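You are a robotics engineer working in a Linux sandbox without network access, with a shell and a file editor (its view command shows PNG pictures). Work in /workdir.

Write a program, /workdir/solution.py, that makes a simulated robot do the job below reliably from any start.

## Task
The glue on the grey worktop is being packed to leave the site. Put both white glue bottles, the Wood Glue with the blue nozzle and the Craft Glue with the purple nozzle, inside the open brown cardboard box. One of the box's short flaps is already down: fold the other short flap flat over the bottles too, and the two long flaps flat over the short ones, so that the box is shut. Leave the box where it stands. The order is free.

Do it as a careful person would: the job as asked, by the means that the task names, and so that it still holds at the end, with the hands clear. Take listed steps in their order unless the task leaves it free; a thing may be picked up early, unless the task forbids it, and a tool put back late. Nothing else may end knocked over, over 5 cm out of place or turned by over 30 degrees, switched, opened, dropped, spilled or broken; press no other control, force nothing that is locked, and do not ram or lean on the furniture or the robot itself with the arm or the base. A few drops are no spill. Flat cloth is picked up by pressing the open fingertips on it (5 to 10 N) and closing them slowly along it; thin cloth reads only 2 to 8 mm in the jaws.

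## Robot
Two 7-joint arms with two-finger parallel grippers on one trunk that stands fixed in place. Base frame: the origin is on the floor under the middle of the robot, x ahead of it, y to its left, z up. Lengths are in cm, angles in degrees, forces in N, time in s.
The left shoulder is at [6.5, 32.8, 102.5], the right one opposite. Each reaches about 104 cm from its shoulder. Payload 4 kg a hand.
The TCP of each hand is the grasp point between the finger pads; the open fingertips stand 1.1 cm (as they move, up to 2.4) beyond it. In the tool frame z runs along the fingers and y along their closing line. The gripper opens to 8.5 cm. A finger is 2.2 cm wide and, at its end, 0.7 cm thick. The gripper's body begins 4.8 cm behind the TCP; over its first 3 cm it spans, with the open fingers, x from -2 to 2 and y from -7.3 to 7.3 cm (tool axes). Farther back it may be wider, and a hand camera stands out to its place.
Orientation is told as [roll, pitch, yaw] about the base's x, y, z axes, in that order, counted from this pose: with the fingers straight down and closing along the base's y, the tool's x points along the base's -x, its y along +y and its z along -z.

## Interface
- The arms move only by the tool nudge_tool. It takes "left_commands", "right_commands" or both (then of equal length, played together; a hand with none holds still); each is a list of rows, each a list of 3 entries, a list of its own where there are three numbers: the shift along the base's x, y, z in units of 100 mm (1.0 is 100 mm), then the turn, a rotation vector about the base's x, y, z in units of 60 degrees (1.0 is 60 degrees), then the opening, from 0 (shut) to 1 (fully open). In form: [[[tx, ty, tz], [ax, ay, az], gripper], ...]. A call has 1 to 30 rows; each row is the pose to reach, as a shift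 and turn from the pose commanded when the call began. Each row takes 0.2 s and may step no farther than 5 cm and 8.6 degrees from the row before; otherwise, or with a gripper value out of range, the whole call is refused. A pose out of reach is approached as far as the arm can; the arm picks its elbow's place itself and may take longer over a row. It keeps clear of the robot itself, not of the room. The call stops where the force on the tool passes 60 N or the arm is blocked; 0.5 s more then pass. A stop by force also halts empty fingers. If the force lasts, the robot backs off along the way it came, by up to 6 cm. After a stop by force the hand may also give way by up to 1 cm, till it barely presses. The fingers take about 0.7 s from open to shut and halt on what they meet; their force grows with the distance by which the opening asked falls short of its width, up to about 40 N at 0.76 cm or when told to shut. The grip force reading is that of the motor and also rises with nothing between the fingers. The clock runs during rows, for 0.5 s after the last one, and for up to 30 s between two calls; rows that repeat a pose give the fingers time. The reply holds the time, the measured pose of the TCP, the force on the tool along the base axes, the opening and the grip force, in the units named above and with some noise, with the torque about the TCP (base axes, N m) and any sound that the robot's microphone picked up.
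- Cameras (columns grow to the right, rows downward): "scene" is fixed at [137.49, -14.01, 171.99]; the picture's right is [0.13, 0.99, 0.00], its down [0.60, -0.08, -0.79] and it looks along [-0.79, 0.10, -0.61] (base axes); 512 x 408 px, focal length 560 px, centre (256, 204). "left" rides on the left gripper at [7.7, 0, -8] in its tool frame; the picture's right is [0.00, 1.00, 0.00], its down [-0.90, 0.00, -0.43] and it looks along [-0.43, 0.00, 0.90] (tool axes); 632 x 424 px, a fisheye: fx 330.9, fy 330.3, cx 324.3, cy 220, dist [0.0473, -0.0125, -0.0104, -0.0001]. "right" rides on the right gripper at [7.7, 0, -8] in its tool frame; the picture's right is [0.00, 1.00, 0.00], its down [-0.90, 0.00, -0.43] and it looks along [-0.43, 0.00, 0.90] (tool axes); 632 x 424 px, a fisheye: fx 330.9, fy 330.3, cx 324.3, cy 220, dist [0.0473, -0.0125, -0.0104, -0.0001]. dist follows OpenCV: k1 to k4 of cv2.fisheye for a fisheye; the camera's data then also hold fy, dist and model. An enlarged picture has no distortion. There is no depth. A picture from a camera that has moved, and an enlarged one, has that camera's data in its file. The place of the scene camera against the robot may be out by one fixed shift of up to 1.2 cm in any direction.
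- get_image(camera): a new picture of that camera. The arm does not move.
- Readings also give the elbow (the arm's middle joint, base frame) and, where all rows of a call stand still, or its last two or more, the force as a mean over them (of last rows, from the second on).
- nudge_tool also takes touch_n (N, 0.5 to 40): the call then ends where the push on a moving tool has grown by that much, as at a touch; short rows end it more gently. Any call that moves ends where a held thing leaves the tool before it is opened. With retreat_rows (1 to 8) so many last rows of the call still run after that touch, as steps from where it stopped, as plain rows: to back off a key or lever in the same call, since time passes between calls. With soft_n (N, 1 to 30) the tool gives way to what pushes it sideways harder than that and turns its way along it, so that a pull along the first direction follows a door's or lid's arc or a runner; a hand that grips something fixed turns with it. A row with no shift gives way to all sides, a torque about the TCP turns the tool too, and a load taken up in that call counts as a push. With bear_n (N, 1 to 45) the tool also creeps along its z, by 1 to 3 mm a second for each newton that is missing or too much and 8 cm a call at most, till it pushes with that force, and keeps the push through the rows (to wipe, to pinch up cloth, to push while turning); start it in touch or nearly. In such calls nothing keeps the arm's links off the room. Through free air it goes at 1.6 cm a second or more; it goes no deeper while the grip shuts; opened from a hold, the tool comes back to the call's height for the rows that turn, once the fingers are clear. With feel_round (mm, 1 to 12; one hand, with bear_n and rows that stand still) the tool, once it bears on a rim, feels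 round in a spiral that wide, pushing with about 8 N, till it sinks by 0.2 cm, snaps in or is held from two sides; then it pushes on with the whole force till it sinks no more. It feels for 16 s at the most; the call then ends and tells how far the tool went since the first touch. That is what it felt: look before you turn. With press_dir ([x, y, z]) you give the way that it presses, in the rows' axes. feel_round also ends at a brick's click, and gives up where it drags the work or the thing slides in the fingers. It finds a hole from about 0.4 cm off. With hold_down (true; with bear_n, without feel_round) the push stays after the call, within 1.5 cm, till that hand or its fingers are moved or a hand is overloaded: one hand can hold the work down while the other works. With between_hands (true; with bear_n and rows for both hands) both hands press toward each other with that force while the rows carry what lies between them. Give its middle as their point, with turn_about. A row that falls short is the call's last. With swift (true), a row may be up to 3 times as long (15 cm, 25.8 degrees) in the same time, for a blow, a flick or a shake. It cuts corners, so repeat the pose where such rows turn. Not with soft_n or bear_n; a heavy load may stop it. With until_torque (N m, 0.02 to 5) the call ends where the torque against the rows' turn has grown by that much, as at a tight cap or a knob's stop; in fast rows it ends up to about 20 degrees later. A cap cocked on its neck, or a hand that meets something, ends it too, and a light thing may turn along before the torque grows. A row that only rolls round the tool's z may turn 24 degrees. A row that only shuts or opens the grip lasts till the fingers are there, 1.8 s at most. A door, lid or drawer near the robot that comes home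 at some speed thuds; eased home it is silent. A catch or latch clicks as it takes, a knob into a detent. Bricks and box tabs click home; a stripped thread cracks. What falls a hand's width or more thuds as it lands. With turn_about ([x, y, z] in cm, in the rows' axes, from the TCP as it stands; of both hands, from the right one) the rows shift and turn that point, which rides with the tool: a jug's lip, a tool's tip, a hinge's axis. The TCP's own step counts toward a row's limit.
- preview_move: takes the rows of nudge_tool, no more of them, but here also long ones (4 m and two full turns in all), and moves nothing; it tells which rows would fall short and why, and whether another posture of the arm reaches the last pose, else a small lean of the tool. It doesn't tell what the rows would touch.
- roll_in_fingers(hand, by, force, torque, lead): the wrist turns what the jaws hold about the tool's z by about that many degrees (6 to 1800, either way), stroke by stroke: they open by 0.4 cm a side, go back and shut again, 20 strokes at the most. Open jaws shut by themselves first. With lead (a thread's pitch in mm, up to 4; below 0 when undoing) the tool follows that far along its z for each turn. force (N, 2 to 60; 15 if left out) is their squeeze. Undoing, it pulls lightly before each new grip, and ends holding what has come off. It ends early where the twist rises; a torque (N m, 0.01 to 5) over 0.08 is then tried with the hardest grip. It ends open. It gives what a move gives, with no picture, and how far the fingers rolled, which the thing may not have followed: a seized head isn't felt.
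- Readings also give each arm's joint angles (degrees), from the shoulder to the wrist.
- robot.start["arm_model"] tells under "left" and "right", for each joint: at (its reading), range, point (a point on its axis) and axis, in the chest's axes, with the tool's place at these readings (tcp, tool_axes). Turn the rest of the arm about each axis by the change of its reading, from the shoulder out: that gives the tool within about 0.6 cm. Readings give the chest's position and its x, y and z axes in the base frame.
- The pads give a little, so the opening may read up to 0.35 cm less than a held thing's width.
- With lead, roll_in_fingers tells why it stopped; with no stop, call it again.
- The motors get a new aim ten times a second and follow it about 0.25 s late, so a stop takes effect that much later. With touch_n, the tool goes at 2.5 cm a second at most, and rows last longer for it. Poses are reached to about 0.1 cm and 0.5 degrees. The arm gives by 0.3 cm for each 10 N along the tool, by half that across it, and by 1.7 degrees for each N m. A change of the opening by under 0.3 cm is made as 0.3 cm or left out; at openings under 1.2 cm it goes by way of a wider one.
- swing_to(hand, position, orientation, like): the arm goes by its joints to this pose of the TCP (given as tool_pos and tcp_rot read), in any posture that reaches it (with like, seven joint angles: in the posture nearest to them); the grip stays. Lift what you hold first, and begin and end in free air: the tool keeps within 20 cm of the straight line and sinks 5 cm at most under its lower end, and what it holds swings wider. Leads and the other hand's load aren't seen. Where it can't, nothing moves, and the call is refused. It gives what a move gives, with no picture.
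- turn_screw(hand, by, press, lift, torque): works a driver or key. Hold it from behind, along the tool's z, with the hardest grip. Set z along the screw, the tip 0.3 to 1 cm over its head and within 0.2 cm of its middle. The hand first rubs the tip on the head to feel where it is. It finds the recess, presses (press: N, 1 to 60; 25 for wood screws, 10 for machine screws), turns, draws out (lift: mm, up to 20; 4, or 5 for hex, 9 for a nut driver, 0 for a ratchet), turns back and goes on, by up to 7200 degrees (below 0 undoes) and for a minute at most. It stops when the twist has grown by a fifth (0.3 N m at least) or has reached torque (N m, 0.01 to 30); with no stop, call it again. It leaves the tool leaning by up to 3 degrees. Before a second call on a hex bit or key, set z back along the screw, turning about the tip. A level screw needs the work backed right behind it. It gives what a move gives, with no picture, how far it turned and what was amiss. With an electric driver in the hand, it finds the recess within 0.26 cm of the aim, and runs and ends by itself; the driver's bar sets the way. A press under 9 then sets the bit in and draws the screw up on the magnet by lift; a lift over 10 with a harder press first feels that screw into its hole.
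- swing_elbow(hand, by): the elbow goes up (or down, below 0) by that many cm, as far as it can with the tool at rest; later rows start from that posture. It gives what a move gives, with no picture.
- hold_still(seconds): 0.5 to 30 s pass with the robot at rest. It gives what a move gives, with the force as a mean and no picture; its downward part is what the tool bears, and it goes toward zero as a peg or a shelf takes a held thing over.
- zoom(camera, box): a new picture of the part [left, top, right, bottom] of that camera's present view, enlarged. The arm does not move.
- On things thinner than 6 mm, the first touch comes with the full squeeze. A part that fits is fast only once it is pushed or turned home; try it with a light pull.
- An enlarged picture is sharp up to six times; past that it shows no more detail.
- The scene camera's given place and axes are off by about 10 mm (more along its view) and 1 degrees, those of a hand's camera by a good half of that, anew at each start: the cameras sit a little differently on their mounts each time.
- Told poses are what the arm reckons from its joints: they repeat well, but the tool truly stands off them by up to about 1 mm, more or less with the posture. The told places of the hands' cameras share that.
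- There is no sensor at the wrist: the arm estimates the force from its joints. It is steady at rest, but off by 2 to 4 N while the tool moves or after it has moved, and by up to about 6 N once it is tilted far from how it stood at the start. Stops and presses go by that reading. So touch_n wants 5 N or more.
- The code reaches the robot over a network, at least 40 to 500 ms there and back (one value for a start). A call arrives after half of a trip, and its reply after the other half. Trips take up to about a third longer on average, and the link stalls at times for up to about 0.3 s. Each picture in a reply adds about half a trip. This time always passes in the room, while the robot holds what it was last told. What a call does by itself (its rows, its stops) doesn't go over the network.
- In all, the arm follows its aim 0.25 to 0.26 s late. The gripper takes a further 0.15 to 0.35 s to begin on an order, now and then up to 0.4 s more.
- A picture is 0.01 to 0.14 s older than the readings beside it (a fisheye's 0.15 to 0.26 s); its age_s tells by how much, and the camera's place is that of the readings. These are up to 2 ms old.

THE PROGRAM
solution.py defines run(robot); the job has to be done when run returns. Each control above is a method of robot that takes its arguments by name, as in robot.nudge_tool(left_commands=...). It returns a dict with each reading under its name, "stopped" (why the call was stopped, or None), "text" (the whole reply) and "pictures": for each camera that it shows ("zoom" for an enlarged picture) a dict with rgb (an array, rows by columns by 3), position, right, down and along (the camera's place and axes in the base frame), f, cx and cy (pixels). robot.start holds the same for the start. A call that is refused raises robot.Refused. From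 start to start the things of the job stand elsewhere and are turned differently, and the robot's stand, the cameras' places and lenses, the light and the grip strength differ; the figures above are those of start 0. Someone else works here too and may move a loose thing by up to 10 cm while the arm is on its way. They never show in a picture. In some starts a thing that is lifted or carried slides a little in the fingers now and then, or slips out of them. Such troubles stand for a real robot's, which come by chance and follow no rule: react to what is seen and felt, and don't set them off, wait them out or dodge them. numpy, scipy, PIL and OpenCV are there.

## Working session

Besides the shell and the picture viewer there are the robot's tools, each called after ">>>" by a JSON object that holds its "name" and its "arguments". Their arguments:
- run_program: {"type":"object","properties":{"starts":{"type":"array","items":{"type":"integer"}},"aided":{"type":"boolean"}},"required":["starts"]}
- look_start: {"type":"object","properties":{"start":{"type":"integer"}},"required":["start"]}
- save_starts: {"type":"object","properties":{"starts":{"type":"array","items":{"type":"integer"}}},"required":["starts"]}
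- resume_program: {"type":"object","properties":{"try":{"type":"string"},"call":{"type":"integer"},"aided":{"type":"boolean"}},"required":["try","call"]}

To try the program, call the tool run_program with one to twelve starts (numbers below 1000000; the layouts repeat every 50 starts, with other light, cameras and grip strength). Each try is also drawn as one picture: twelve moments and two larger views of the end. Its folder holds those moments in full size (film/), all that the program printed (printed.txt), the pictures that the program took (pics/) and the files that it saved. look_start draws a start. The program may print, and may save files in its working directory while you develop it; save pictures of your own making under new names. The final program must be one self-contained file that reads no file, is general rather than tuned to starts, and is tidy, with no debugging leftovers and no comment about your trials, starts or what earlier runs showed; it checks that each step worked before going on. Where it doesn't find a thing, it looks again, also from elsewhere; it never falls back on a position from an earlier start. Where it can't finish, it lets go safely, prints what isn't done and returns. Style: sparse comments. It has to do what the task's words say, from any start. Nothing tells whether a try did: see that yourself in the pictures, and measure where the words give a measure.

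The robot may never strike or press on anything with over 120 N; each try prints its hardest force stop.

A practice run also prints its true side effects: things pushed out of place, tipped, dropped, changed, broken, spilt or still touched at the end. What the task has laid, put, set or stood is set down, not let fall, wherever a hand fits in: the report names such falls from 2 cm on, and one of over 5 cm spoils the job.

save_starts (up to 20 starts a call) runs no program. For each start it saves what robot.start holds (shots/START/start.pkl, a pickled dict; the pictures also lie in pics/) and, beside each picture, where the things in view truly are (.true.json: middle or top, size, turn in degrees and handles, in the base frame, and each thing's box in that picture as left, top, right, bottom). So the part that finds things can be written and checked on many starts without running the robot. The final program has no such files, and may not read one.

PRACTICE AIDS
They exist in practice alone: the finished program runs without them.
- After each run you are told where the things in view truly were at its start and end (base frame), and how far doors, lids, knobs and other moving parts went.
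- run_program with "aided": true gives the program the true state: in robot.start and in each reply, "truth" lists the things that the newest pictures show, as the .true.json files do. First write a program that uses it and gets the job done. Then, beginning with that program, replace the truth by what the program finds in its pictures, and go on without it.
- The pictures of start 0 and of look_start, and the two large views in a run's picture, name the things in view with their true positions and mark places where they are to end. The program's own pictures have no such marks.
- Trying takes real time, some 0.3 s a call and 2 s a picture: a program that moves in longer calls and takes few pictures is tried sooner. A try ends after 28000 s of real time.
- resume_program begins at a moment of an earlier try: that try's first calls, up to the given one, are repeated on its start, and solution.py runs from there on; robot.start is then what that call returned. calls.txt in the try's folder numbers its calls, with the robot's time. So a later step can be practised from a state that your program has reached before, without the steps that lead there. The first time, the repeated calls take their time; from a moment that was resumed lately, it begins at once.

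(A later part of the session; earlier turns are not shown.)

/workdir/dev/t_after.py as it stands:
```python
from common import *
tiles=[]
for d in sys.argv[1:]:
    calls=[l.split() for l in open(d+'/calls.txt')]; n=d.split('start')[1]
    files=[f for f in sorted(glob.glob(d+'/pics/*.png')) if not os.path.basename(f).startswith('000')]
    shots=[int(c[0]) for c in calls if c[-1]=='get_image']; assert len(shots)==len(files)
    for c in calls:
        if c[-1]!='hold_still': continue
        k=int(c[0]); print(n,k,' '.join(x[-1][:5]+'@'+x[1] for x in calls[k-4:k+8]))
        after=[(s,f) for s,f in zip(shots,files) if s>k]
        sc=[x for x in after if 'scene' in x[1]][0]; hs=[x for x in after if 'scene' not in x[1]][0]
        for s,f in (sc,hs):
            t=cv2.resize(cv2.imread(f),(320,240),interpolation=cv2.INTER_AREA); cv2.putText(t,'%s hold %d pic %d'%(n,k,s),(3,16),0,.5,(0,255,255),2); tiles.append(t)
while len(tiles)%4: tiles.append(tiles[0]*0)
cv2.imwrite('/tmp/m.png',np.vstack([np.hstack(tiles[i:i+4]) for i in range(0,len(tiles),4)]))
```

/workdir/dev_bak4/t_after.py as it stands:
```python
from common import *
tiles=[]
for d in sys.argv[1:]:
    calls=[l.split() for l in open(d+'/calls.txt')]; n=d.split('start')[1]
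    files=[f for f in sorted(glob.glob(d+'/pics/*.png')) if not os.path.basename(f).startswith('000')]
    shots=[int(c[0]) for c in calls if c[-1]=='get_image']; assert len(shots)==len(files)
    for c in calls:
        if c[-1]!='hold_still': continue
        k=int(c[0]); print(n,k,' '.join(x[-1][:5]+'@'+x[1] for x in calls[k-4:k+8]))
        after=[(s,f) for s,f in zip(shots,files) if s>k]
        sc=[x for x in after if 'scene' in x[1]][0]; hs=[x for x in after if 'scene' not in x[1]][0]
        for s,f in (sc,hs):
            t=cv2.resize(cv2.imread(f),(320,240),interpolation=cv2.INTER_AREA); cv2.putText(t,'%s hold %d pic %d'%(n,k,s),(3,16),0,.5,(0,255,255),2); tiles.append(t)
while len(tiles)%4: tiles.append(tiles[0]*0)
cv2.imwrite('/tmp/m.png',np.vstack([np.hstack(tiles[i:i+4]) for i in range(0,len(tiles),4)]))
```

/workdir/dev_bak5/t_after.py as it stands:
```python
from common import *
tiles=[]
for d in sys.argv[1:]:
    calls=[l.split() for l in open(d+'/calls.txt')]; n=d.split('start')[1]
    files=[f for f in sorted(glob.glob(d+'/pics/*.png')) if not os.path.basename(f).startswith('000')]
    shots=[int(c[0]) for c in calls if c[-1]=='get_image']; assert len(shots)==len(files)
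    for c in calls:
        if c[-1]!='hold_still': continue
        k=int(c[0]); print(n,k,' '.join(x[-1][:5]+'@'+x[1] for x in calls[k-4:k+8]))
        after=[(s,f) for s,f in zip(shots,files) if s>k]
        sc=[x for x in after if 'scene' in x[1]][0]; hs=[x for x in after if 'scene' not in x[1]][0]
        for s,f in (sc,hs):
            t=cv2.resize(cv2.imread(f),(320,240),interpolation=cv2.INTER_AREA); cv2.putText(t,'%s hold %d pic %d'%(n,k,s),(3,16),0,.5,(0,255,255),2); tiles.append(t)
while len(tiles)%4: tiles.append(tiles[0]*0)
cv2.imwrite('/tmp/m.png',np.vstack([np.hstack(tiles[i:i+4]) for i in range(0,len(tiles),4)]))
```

>>> {"name": "run_program", "arguments": {"starts": [2220,2221,2222,2223,2224,2226,2227,2228,2229,2231,2232,2233]}}

```text
start 2220: the program ran to its end; ended at 369 s after 159 calls; force stops 0; side effects: none; picture: runs/045_start2220/film.png
truly, at the start (base frame, cm): glue bottle middle [69.4, 54.3, 98.7], turned -143.0 degrees; cardboard box middle [66.6, 23.0, 101.3], turned -92.0 degrees; glue bottle middle [64.6, -50.0, 98.7], turned 3.0 degrees; cardboard box right flap middle [65.9, 0.9, 118.7], turned to 30.1 degrees (shut -90.0, open 60.0); cardboard box back flap middle [85.1, 22.5, 118.0], turned to 45.2 degrees (shut -90.0, open 60.0); cardboard box front flap middle [48.1, 23.5, 118.0], turned to 45.2 degrees (shut -90.0, open 60.0)
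truly, at the end (base frame, cm): cardboard box middle [66.6, 23.0, 101.3], turned -92.0 degrees; cardboard box right flap middle [66.2, 11.2, 112.7], turned to -90.0 degrees (shut -90.0, open 60.0); cardboard box back flap middle [73.5, 22.8, 113.2], turned to -90.0 degrees (shut -90.0, open 60.0); cardboard box front flap middle [59.7, 23.2, 113.2], turned to -90.0 degrees (shut -90.0, open 60.0); cardboard box left flap middle [67.0, 34.8, 112.7], turned to -90.0 degrees (shut -90.0, open 60.0)
truly, parts that move: cardboard box right flap turns from -90 (shut) to 60 (open) degrees: 30.1 at the start, -90 to 30.1 on the way, -90 at the end; cardboard box back flap turns from -90 (shut) to 60 (open) degrees: 45.2 at the start, -90 to 45.6 on the way, -90 at the end; cardboard box front flap turns from -90 (shut) to 60 (open) degrees: 45.2 at the start, -90 to 45.4 on the way, -90 at the end; cardboard box left flap turns from -90 (shut) to 60 (open) degrees: -90 at the start, -90 to -90 on the way, -90 at the end; cordless glue gun trigger slides from 0 (shut) to 16 (open) mm: -0 at the start, -0 to -0 on the way, -0 at the end; cordless brad nailer safety nose slides from 0 (shut) to 8 (open) mm: -0 at the start, -0 to -0 on the way, -0 at the end; cordless glue gun switch slides from 0 (shut) to 12 (open) mm: 0 at the start, 0 to 0 on the way, 0 at the end; sealant gun rod slides from 0 (shut) to 135 (open) mm: 0 at the start, 0 to 0 on the way, 0 at the end
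Both bottles are in the box and it is shut.

start 2221: the program ran to its end; ended at 304 s after 134 calls; force stops 0; side effects: none; picture: runs/045_start2221/film.png
truly, at the start (base frame, cm): glue bottle middle [65.3, 49.8, 98.7], turned -62.0 degrees; cardboard box middle [69.9, -2.6, 101.3], turned 76.0 degrees; glue bottle middle [68.0, -43.1, 98.7], turned -151.0 degrees; cardboard box right flap middle [75.2, 18.9, 118.7], turned to 30.1 degrees (shut -90.0, open 60.0); cardboard box back flap middle [51.9, 1.8, 118.0], turned to 45.2 degrees (shut -90.0, open 60.0); cardboard box front flap middle [87.9, -7.0, 118.0], turned to 45.2 degrees (shut -90.0, open 60.0); cardboard box left flap middle [67.1, -14.1, 112.7], turned to -90.0 degrees (shut -90.0, open 60.0)
truly, at the end (base frame, cm): cardboard box middle [69.9, -2.6, 101.3], turned 76.0 degrees; cardboard box right flap middle [72.7, 8.9, 112.7], turned to -90.0 degrees (shut -90.0, open 60.0); cardboard box back flap middle [63.2, -1.0, 113.2], turned to -90.0 degrees (shut -90.0, open 60.0); cardboard box front flap middle [76.6, -4.2, 113.2], turned to -90.0 degrees (shut -90.0, open 60.0); cardboard box left flap middle [67.1, -14.1, 112.7], turned to -90.0 degrees (shut -90.0, open 60.0)
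truly, parts that move: cardboard box right flap turns from -90 (shut) to 60 (open) degrees: 30.1 at the start, -90 to 30.1 on the way, -90 at the end; cardboard box back flap turns from -90 (shut) to 60 (open) degrees: 45.2 at the start, -90 to 45.4 on the way, -90 at the end; cardboard box front flap turns from -90 (shut) to 60 (open) degrees: 45.2 at the start, -90 to 45.5 on the way, -90 at the end; cardboard box left flap turns from -90 (shut) to 60 (open) degrees: -90 at the start, -90 to -90 on the way, -90 at the end; cordless glue gun trigger slides from 0 (shut) to 16 (open) mm: -0 at the start, -0 to -0 on the way, -0 at the end; cordless brad nailer safety nose slides from 0 (shut) to 8 (open) mm: -0 at the start, -0 to -0 on the way, -0 at the end; sealant gun rod slides from 0 (shut) to 135 (open) mm: 0 at the start, 0 to 0 on the way, 0 at the end; cordless glue gun switch slides from 0 (shut) to 12 (open) mm: 0 at the start, 0 to 0 on the way, 0 at the end
Both bottles are in the box and it is shut.

start 2222: the program ran to its end; ended at 298 s after 137 calls; force stops 0; side effects: none; picture: runs/045_start2222/film.png
truly, at the start (base frame, cm): glue bottle middle [68.6, 35.3, 98.7], turned -127.0 degrees; cardboard box middle [73.4, 8.6, 101.3], turned -178.0 degrees; glue bottle middle [61.8, -39.3, 98.7], turned 11.0 degrees; cardboard box right flap middle [51.3, 7.7, 118.7], turned to 30.1 degrees (shut -90.0, open 60.0); cardboard box back flap middle [74.1, -9.9, 118.0], turned to 45.2 degrees (shut -90.0, open 60.0); cardboard box front flap middle [72.7, 27.1, 118.0], turned to 45.2 degrees (shut -90.0, open 60.0)
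truly, at the end (base frame, cm): cardboard box middle [73.4, 8.6, 101.3], turned -178.0 degrees; cardboard box right flap middle [61.6, 8.1, 112.7], turned to -90.0 degrees (shut -90.0, open 60.0); cardboard box back flap middle [73.7, 1.7, 113.2], turned to -90.0 degrees (shut -90.0, open 60.0); cardboard box front flap middle [73.1, 15.5, 113.2], turned to -90.0 degrees (shut -90.0, open 60.0)
truly, parts that move: cardboard box right flap turns from -90 (shut) to 60 (open) degrees: 30.1 at the start, -90 to 30.1 on the way, -90 at the end; cardboard box back flap turns from -90 (shut) to 60 (open) degrees: 45.2 at the start, -90 to 45.4 on the way, -90 at the end; cardboard box front flap turns from -90 (shut) to 60 (open) degrees: 45.2 at the start, -90 to 45.6 on the way, -90 at the end; cardboard box left flap turns from -90 (shut) to 60 (open) degrees: -90 at the start, -90 to -90 on the way, -90 at the end; sealant gun trigger slides from 0 (shut) to 28 (open) mm: -0 at the start, -0 to -0 on the way, -0 at the end; sealant gun rod slides from 0 (shut) to 135 (open) mm: 0 at the start, 0 to 0 on the way, 0 at the end; cordless glue gun trigger slides from 0 (shut) to 16 (open) mm: -0 at the start, -0 to -0 on the way, -0 at the end; moisture meter switch slides from 0 (shut) to 12 (open) mm: 0 at the start, 0 to 0 on the way, 0 at the end
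Both bottles are in the box and it is shut.

start 2223: the program ran to its end; ended at 374 s after 172 calls; force stops 0; side effects: none; picture: runs/045_start2223/film.png
truly, at the start (base frame, cm): glue bottle middle [69.7, 19.8, 98.7], turned 2.0 degrees; cardboard box middle [78.0, 0.0, 101.3], turned 180.0 degrees; glue bottle middle [64.9, -31.4, 98.7], turned 88.0 degrees; cardboard box right flap middle [55.9, 0.0, 118.7], turned to 30.1 degrees (shut -90.0, open 60.0); cardboard box back flap middle [78.0, -18.5, 118.0], turned to 45.2 degrees (shut -90.0, open 60.0); cardboard box front flap middle [78.0, 18.5, 118.0], turned to 45.2 degrees (shut -90.0, open 60.0)
truly, at the end (base frame, cm): cardboard box middle [78.0, 0.0, 101.3], turned 180.0 degrees; cardboard box right flap middle [66.2, 0.0, 112.7], turned to -90.0 degrees (shut -90.0, open 60.0); cardboard box back flap middle [78.0, -6.9, 113.2], turned to -90.0 degrees (shut -90.0, open 60.0); cardboard box front flap middle [78.0, 6.9, 113.2], turned to -90.0 degrees (shut -90.0, open 60.0)
truly, parts that move: cardboard box right flap turns from -90 (shut) to 60 (open) degrees: 30.1 at the start, -90 to 30.1 on the way, -90 at the end; cardboard box back flap turns from -90 (shut) to 60 (open) degrees: 45.2 at the start, -90 to 45.4 on the way, -90 at the end; cardboard box front flap turns from -90 (shut) to 60 (open) degrees: 45.2 at the start, -90 to 45.6 on the way, -90 at the end; cardboard box left flap turns from -90 (shut) to 60 (open) degrees: -90 at the start, -90 to -90 on the way, -90 at the end; sealant gun trigger slides from 0 (shut) to 28 (open) mm: -0 at the start, -0 to -0 on the way, -0 at the end; sealant gun rod slides from 0 (shut) to 135 (open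) mm: 0 at the start, 0 to 0 on the way, 0 at the end; cordless glue gun trigger slides from 0 (shut) to 16 (open) mm: -0 at the start, -0 to -0 on the way, -0 at the end; cordless glue gun switch slides from 0 (shut) to 12 (open) mm: 0 at the start, 0 to 0 on the way, 0 at the end
Both bottles are in the box and it is shut.

start 2224: the program ran to its end; ended at 353 s after 156 calls; force stops 0; side effects: none; picture: runs/045_start2224/film.png
truly, at the start (base frame, cm): glue bottle middle [64.1, 38.1, 98.7], turned 61.0 degrees; cardboard box middle [66.7, 3.9, 101.3], turned -103.0 degrees; glue bottle middle [78.5, -45.3, 98.7], turned -134.0 degrees; cardboard box right flap middle [61.6, -17.6, 118.7], turned to 30.1 degrees (shut -90.0, open 60.0); cardboard box back flap middle [84.7, -0.4, 118.0], turned to 45.2 degrees (shut -90.0, open 60.0); cardboard box front flap middle [48.7, 8.2, 118.0], turned to 45.2 degrees (shut -90.0, open 60.0); cardboard box left flap middle [69.4, 15.4, 112.7], turned to -90.0 degrees (shut -90.0, open 60.0)
truly, at the end (base frame, cm): glue bottle middle [70.8, -9.0, 99.3], turned 13.0 degrees; cardboard box middle [66.7, 3.9, 101.3], turned -103.0 degrees; cardboard box right flap middle [64.0, -7.6, 112.7], turned to -90.0 degrees (shut -90.0, open 60.0); cardboard box back flap middle [73.4, 2.3, 113.2], turned to -90.0 degrees (shut -90.0, open 60.0); cardboard box front flap middle [60.0, 5.5, 113.2], turned to -90.0 degrees (shut -90.0, open 60.0); cardboard box left flap middle [69.4, 15.4, 112.7], turned to -90.0 degrees (shut -90.0, open 60.0)
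truly, parts that move: cardboard box right flap turns from -90 (shut) to 60 (open) degrees: 30.1 at the start, -90 to 30.1 on the way, -90 at the end; cardboard box back flap turns from -90 (shut) to 60 (open) degrees: 45.2 at the start, -90 to 45.6 on the way, -90 at the end; cardboard box front flap turns from -90 (shut) to 60 (open) degrees: 45.2 at the start, -90 to 45.4 on the way, -90 at the end; cardboard box left flap turns from -90 (shut) to 60 (open) degrees: -90 at the start, -90 to -90 on the way, -90 at the end; sealant gun trigger slides from 0 (shut) to 28 (open) mm: -0 at the start, -0 to -0 on the way, -0 at the end; sealant gun rod slides from 0 (shut) to 135 (open) mm: 0 at the start, 0 to 0 on the way, 0 at the end; cordless glue gun trigger slides from 0 (shut) to 16 (open) mm: -0 at the start, -0 to -0 on the way, -0 at the end; moisture meter switch slides from 0 (shut) to 12 (open) mm: 0 at the start, 0 to 0 on the way, 0 at the end
Both bottles are in the box and it is shut.

start 2226: the program ran to its end; ended at 302 s after 138 calls; force stops 0; side effects: none; picture: runs/045_start2226/film.png
truly, at the start (base frame, cm): glue bottle middle [79.5, 53.7, 98.7], turned 68.0 degrees; cardboard box middle [78.0, 0.0, 101.3], turned 180.0 degrees; glue bottle middle [75.4, -38.1, 98.7], turned 18.0 degrees; cardboard box right flap middle [55.9, 0.0, 118.7], turned to 30.1 degrees (shut -90.0, open 60.0); cardboard box back flap middle [78.0, -18.5, 118.0], turned to 45.2 degrees (shut -90.0, open 60.0); cardboard box front flap middle [78.0, 18.5, 118.0], turned to 45.2 degrees (shut -90.0, open 60.0)
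truly, at the end (base frame, cm): cardboard box middle [78.0, 0.0, 101.3], turned 180.0 degrees; cardboard box right flap middle [66.2, 0.0, 112.7], turned to -90.0 degrees (shut -90.0, open 60.0); cardboard box back flap middle [78.0, -6.9, 113.2], turned to -90.0 degrees (shut -90.0, open 60.0); cardboard box front flap middle [78.0, 6.9, 113.2], turned to -90.0 degrees (shut -90.0, open 60.0)
truly, parts that move: cardboard box right flap turns from -90 (shut) to 60 (open) degrees: 30.1 at the start, -90 to 30.1 on the way, -90 at the end; cardboard box back flap turns from -90 (shut) to 60 (open) degrees: 45.2 at the start, -90 to 45.4 on the way, -90 at the end; cardboard box front flap turns from -90 (shut) to 60 (open) degrees: 45.2 at the start, -90 to 45.6 on the way, -90 at the end; cordless brad nailer safety nose slides from 0 (shut) to 8 (open) mm: -0 at the start, -0 to -0 on the way, -0 at the end; cordless glue gun trigger slides from 0 (shut) to 16 (open) mm: -0 at the start, -0 to -0 on the way, -0 at the end; cordless glue gun switch slides from 0 (shut) to 12 (open) mm: 0 at the start, 0 to 0 on the way, 0 at the end; cordless glue gun stick slides from 0 (shut) to 55 (open) mm: -0 at the start, -0 to -0 on the way, -0 at the end; sealant gun rod slides from 0 (shut) to 135 (open) mm: 0 at the start, 0 to 0 on the way, 0 at the end
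Both bottles are in the box and it is shut.

start 2227: the program ran to its end; ended at 291 s after 139 calls; force stops 0; side effects: none; picture: runs/045_start2227/film.png
truly, at the start (base frame, cm): glue bottle middle [70.2, 28.3, 98.7], turned 51.0 degrees; cardboard box middle [72.7, -1.6, 101.3], turned 79.0 degrees; glue bottle middle [72.7, -50.6, 98.7], turned 136.0 degrees; cardboard box right flap middle [77.1, 20.1, 118.7], turned to 30.1 degrees (shut -90.0, open 60.0); cardboard box back flap middle [54.5, 2.1, 118.0], turned to 45.2 degrees (shut -90.0, open 60.0); cardboard box front flap middle [90.9, -5.3, 118.0], turned to 45.2 degrees (shut -90.0, open 60.0); cardboard box left flap middle [70.3, -13.2, 112.7], turned to -90.0 degrees (shut -90.0, open 60.0)
truly, at the end (base frame, cm): glue bottle middle [78.2, -1.7, 99.3], turned 50.0 degrees; cardboard box middle [72.7, -1.6, 101.3], turned 78.0 degrees; cardboard box right flap middle [75.1, 10.0, 112.7], turned to -90.0 degrees (shut -90.0, open 60.0); cardboard box back flap middle [65.9, -0.2, 113.2], turned to -90.0 degrees (shut -90.0, open 60.0); cardboard box front flap middle [79.5, -3.0, 113.2], turned to -90.0 degrees (shut -90.0, open 60.0)
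truly, parts that move: cardboard box right flap turns from -90 (shut) to 60 (open) degrees: 30.1 at the start, -90 to 30.1 on the way, -90 at the end; cardboard box back flap turns from -90 (shut) to 60 (open) degrees: 45.2 at the start, -90 to 45.4 on the way, -90 at the end; cardboard box front flap turns from -90 (shut) to 60 (open) degrees: 45.2 at the start, -90 to 45.6 on the way, -90 at the end; cardboard box left flap turns from -90 (shut) to 60 (open) degrees: -90 at the start, -90 to -90 on the way, -90 at the end; sealant gun trigger slides from 0 (shut) to 28 (open) mm: -0 at the start, -0 to -0 on the way, -0 at the end; sealant gun rod slides from 0 (shut) to 135 (open) mm: 0 at the start, 0 to 0 on the way, 0 at the end; cordless glue gun trigger slides from 0 (shut) to 16 (open) mm: -0 at the start, -0 to -0 on the way, -0 at the end; cordless glue gun switch slides from 0 (shut) to 12 (open) mm: 0 at the start, 0 to 0 on the way, 0 at the end
Both bottles are in the box and it is shut.

start 2228: the program ran to its end; ended at 662 s after 287 calls; force stops 0; side effects: none; picture: runs/045_start2228/film.png
truly, at the start (base frame, cm): glue bottle middle [78.3, 27.4, 98.7], turned 143.0 degrees; cardboard box middle [72.8, -6.2, 101.3], turned -177.0 degrees; glue bottle middle [73.0, -53.1, 98.7], turned -131.0 degrees; cardboard box right flap middle [50.7, -7.3, 118.7], turned to 30.1 degrees (shut -90.0, open 60.0); cardboard box back flap middle [73.7, -24.7, 118.0], turned to 45.2 degrees (shut -90.0, open 60.0); cardboard box front flap middle [71.9, 12.3, 118.0], turned to 45.2 degrees (shut -90.0, open 60.0)
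truly, at the end (base frame, cm): cardboard box middle [72.8, -6.2, 101.3], turned -177.0 degrees; cardboard box right flap middle [61.0, -6.8, 112.7], turned to -90.0 degrees (shut -90.0, open 60.0); cardboard box back flap middle [73.1, -13.1, 113.2], turned to -90.0 degrees (shut -90.0, open 60.0); cardboard box front flap middle [72.5, 0.7, 113.2], turned to -90.0 degrees (shut -90.0, open 60.0)
truly, parts that move: cardboard box right flap turns from -90 (shut) to 60 (open) degrees: 30.1 at the start, -90 to 30.1 on the way, -90 at the end; cardboard box back flap turns from -90 (shut) to 60 (open) degrees: 45.2 at the start, -90 to 45.7 on the way, -90 at the end; cardboard box front flap turns from -90 (shut) to 60 (open) degrees: 45.2 at the start, -90 to 45.5 on the way, -90 at the end; cardboard box left flap turns from -90 (shut) to 60 (open) degrees: -90 at the start, -90 to -90 on the way, -90 at the end; cordless glue gun trigger slides from 0 (shut) to 16 (open) mm: -0 at the start, -0 to -0 on the way, -0 at the end; sealant gun trigger slides from 0 (shut) to 28 (open) mm: -0 at the start, -0 to -0 on the way, -0 at the end; cordless brad nailer safety nose slides from 0 (shut) to 8 (open) mm: -0 at the start, -0 to -0 on the way, -0 at the end; sealant gun rod slides from 0 (shut) to 135 (open) mm: 0 at the start, 0 to 0 on the way, 0 at the end
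Both bottles are in the box and it is shut.

start 2229: the program ran to its end; ended at 379 s after 176 calls; force stops 0; side effects: none; picture: runs/045_start2229/film.png
truly, at the start (base frame, cm): glue bottle middle [92.1, 32.9, 98.7], turned -20.0 degrees; cardboard box middle [71.6, 10.5, 101.3], turned 95.0 degrees; glue bottle middle [62.1, -41.8, 98.7], turned -42.0 degrees; cardboard box right flap middle [69.8, 32.6, 118.7], turned to 30.1 degrees (shut -90.0, open 60.0); cardboard box back flap middle [53.1, 9.0, 118.0], turned to 45.2 degrees (shut -90.0, open 60.0); cardboard box front flap middle [90.1, 12.0, 118.0], turned to 45.2 degrees (shut -90.0, open 60.0)
truly, at the end (base frame, cm): cardboard box middle [71.6, 10.5, 101.3], turned 95.0 degrees; cardboard box right flap middle [70.7, 22.3, 112.7], turned to -90.0 degrees (shut -90.0, open 60.0); cardboard box back flap middle [64.7, 9.9, 113.2], turned to -90.0 degrees (shut -90.0, open 60.0); cardboard box front flap middle [78.5, 11.0, 113.2], turned to -90.0 degrees (shut -90.0, open 60.0)
truly, parts that move: cardboard box right flap turns from -90 (shut) to 60 (open) degrees: 30.1 at the start, -90 to 30.1 on the way, -90 at the end; cardboard box back flap turns from -90 (shut) to 60 (open) degrees: 45.2 at the start, -90 to 45.4 on the way, -90 at the end; cardboard box front flap turns from -90 (shut) to 60 (open) degrees: 45.2 at the start, -90 to 45.6 on the way, -90 at the end; cardboard box left flap turns from -90 (shut) to 60 (open) degrees: -90 at the start, -90 to -90 on the way, -90 at the end; cordless glue gun trigger slides from 0 (shut) to 16 (open) mm: -0 at the start, -0 to -0 on the way, -0 at the end; cordless glue gun switch slides from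 0 (shut) to 12 (open) mm: 0 at the start, 0 to 0 on the way, 0 at the end; sealant gun trigger slides from 0 (shut) to 28 (open) mm: -0 at the start, -0 to -0 on the way, -0 at the end; sealant gun rod slides from 0 (shut) to 135 (open) mm: 0 at the start, 0 to 0 on the way, 0 at the end
Both bottles are in the box and it is shut.

start 2231: the program ran to its end; ended at 314 s after 139 calls; force stops 0; side effects: none; picture: runs/045_start2231/film.png
truly, at the start (base frame, cm): glue bottle middle [63.2, 26.6, 98.7], turned -75.0 degrees; cardboard box middle [83.0, 5.0, 101.3], turned 180.0 degrees; glue bottle middle [74.4, -21.6, 98.7], turned 148.0 degrees; cardboard box right flap middle [60.9, 5.0, 118.7], turned to 30.1 degrees (shut -90.0, open 60.0); cardboard box back flap middle [83.0, -13.5, 118.0], turned to 45.2 degrees (shut -90.0, open 60.0); cardboard box front flap middle [83.0, 23.5, 118.0], turned to 45.2 degrees (shut -90.0, open 60.0)
truly, at the end (base frame, cm): cardboard box middle [83.0, 5.0, 101.3], turned 180.0 degrees; cardboard box right flap middle [71.2, 5.0, 112.7], turned to -90.0 degrees (shut -90.0, open 60.0); cardboard box back flap middle [83.0, -1.9, 113.2], turned to -90.0 degrees (shut -90.0, open 60.0); cardboard box front flap middle [83.0, 11.9, 113.2], turned to -90.0 degrees (shut -90.0, open 60.0)
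truly, parts that move: cardboard box right flap turns from -90 (shut) to 60 (open) degrees: 30.1 at the start, -90 to 30.1 on the way, -90 at the end; cardboard box back flap turns from -90 (shut) to 60 (open) degrees: 45.2 at the start, -90 to 45.4 on the way, -90 at the end; cardboard box front flap turns from -90 (shut) to 60 (open) degrees: 45.2 at the start, -90 to 45.6 on the way, -90 at the end; cardboard box left flap turns from -90 (shut) to 60 (open) degrees: -90 at the start, -90 to -90 on the way, -90 at the end; sealant gun trigger slides from 0 (shut) to 28 (open) mm: -0 at the start, -0 to -0 on the way, -0 at the end; sealant gun rod slides from 0 (shut) to 135 (open) mm: 0 at the start, 0 to 0 on the way, 0 at the end; moisture meter switch slides from 0 (shut) to 12 (open) mm: 0 at the start, 0 to 0 on the way, 0 at the end; cordless glue gun trigger slides from 0 (shut) to 16 (open) mm: -0 at the start, -0 to -0 on the way, -0 at the end
Both bottles are in the box and it is shut.

start 2232: the program ran to its end; ended at 500 s after 199 calls; force stops 0; side effects: none; picture: runs/045_start2232/film.png
truly, at the start (base frame, cm): glue bottle middle [77.5, 43.7, 98.7], turned -86.0 degrees; cardboard box middle [68.0, 16.9, 101.3], turned 11.0 degrees; glue bottle middle [67.4, -43.6, 98.7], turned 99.0 degrees; cardboard box right flap middle [89.7, 21.1, 118.7], turned to 30.1 degrees (shut -90.0, open 60.0); cardboard box back flap middle [64.5, 35.1, 118.0], turned to 45.2 degrees (shut -90.0, open 60.0); cardboard box front flap middle [71.5, -1.3, 118.0], turned to 45.2 degrees (shut -90.0, open 60.0); cardboard box left flap middle [56.4, 14.6, 112.7], turned to -90.0 degrees (shut -90.0, open 60.0)
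truly, at the end (base frame, cm): cardboard box middle [68.0, 16.9, 101.3], turned 11.0 degrees; cardboard box right flap middle [79.6, 19.2, 112.7], turned to -90.0 degrees (shut -90.0, open 60.0); cardboard box back flap middle [66.7, 23.7, 113.2], turned to -90.0 degrees (shut -90.0, open 60.0); cardboard box front flap middle [69.3, 10.1, 113.2], turned to -90.0 degrees (shut -90.0, open 60.0); cardboard box left flap middle [56.4, 14.6, 112.7], turned to -90.0 degrees (shut -90.0, open 60.0)
truly, parts that move: cardboard box right flap turns from -90 (shut) to 60 (open) degrees: 30.1 at the start, -90 to 30.1 on the way, -90 at the end; cardboard box back flap turns from -90 (shut) to 60 (open) degrees: 45.2 at the start, -90 to 60 on the way, -90 at the end; cardboard box front flap turns from -90 (shut) to 60 (open) degrees: 45.2 at the start, -90 to 45.6 on the way, -90 at the end; cardboard box left flap turns from -90 (shut) to 60 (open) degrees: -90 at the start, -90 to -90 on the way, -90 at the end; sealant gun trigger slides from 0 (shut) to 28 (open) mm: -0 at the start, -0 to -0 on the way, -0 at the end; cordless brad nailer safety nose slides from 0 (shut) to 8 (open) mm: -0 at the start, -0 to -0 on the way, -0 at the end; cordless glue gun trigger slides from 0 (shut) to 16 (open) mm: -0 at the start, -0 to -0 on the way, -0 at the end; cordless glue gun switch slides from 0 (shut) to 12 (open) mm: 0 at the start, 0 to 0 on the way, 0 at the end
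Both bottles are in the box and it is shut.

start 2233: the program ran to its end; ended at 401 s after 187 calls; force stops 0; side effects: none; picture: runs/045_start2233/film.png
truly, at the start (base frame, cm): glue bottle middle [74.7, 54.8, 98.7], turned 153.0 degrees; cardboard box middle [75.9, 17.6, 101.3], turned -87.0 degrees; glue bottle middle [88.3, -26.0, 98.7], turned 112.0 degrees; cardboard box right flap middle [77.0, -4.5, 118.7], turned to 30.1 degrees (shut -90.0, open 60.0); cardboard box back flap middle [94.4, 18.5, 118.0], turned to 45.2 degrees (shut -90.0, open 60.0); cardboard box front flap middle [57.4, 16.7, 118.0], turned to 45.2 degrees (shut -90.0, open 60.0); cardboard box left flap middle [75.3, 29.4, 112.7], turned to -90.0 degrees (shut -90.0, open 60.0)
truly, at the end (base frame, cm): cardboard box middle [75.9, 17.3, 101.3], turned -88.0 degrees; cardboard box right flap middle [76.3, 5.4, 112.7], turned to -90.0 degrees (shut -90.0, open 60.0); cardboard box back flap middle [82.8, 17.5, 113.2], turned to -90.0 degrees (shut -90.0, open 60.0); cardboard box front flap middle [69.0, 17.1, 113.2], turned to -90.0 degrees (shut -90.0, open 60.0)
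truly, parts that move: cardboard box right flap turns from -90 (shut) to 60 (open) degrees: 30.1 at the start, -90 to 30.1 on the way, -90 at the end; cardboard box back flap turns from -90 (shut) to 60 (open) degrees: 45.2 at the start, -90 to 45.9 on the way, -90 at the end; cardboard box front flap turns from -90 (shut) to 60 (open) degrees: 45.2 at the start, -90 to 46.2 on the way, -90 at the end; cardboard box left flap turns from -90 (shut) to 60 (open) degrees: -90 at the start, -90 to -89.9 on the way, -90 at the end; cordless brad nailer safety nose slides from 0 (shut) to 8 (open) mm: -0 at the start, -0 to -0 on the way, -0 at the end; cordless glue gun trigger slides from 0 (shut) to 16 (open) mm: -0 at the start, -0 to -0 on the way, -0 at the end; cordless glue gun switch slides from 0 (shut) to 12 (open) mm: 0 at the start, 0 to 0 on the way, 0 at the end; sealant gun rod slides from 0 (shut) to 135 (open) mm: 0 at the start, 0 to 0 on the way, 0 at the end
Both bottles are in the box and it is shut.
```

```bash
cd /workdir/dev; md5sum ../solution.py ../runs/045_start2220/solution.py; python t_check.py ../runs/045_start* | sed "s/'//g"; cp /tmp/m.png /tmp/m045.png; python t_after.py ../runs/045_start* | sed 's/nudge/n/g; s/get_i/pic/g'; cp /tmp/m.png /tmp/m045_after.png
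```

```text
53cb28668622b812c1f96a65cce01972  ../solution.py
53cb28668622b812c1f96a65cce01972  ../runs/045_start2220/solution.py
2220 holds [(57, 119.6)] [(W, [11.3, 7.3, 14.8], up, 106), (C, [4.1, 0.9, 15.0], up, 135)]
2221 holds [] [(W, [11.0, -6.8, 14.7], up, 110), (C, [7.8, 2.5, 14.7], up, 110)]
2222 holds [] [(W, [0.1, 6.6, 14.5], up, 083), (C, [6.3, -2.3, 14.7], up, 113)]
2223 holds [] [(W, [0.1, 4.8, 15.5], up, 125), (C, [7.0, -3.1, 15.5], up, 152)]
2224 holds [(56, 112.3)] [(W, [11.5, 6.7, 14.6], up, 105), (C, [-0.2, 6.1, 14.6], up, 134)]
2226 holds [] [(W, [8.9, 6.1, 14.8], up, 084), (C, [5.4, -3.9, 14.8], up, 114)]
2227 holds [] [(W, [0.9, -5.9, 14.7], up, 114), (C, [8.8, 1.5, 14.8], up, 114)]
2228 holds [(60, 121.1), (86, 170.8), (183, 413.4)] [(W, [1.4, 5.2, 14.8], up, 189), (C, [-0.3, -6.6, 14.5], up, 270)]
2229 holds [] [(W, [-1.1, -7.1, 14.6], up, 157), (C, [7.1, 0.1, 14.6], up, 157)]
2231 holds [] [(W, [-0.9, -0.7, 14.4], up, 114), (C, [7.6, -3.6, 14.5], up, 114)]
2232 holds [] [(W, [12.6, 6.3, 14.6], up, 121), (C, [12.0, -2.1, 14.8], up, 152)]
2233 holds [(89, 182.3)] [(W, [11.0, 5.9, 14.5], up, 167), (C, [3.4, -0.2, 14.5], up, 167)]
2220 57 pic@112.2 pic@112.6 n@117.8 hold_@119.6 n@121.6 n@124.2 pic@124.5 pic@125.5 n@127.8 pic@128.1 n@129.7 pic@130.0
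2224 56 pic@107.9 pic@108.3 n@110.6 hold_@112.3 n@114.3 n@117.5 pic@117.8 pic@118.6 n@120.8 pic@121.3 n@122.8 pic@123.1
2228 60 pic@115.1 pic@115.5 n@119.3 hold_@121.1 n@123.1 n@126.2 pic@126.5 pic@127.4 n@129.8 pic@130.0 n@131.5 pic@131.8
2228 86 pic@164.1 pic@164.4 n@169.0 hold_@170.8 n@172.7 n@175.7 pic@175.9 pic@176.6 n@179.2 pic@179.5 n@180.9 pic@181.2
2228 183 pic@407.6 pic@407.9 n@411.7 hold_@413.4 n@415.2 n@418.4 pic@418.7 pic@419.4 n@421.8 pic@422.0 n@423.4 pic@423.7
2233 89 pic@177.6 pic@177.8 n@180.7 hold_@182.3 n@184.1 n@187.6 pic@187.7 pic@188.2 n@191.1 pic@191.2 n@192.5 pic@192.6
```

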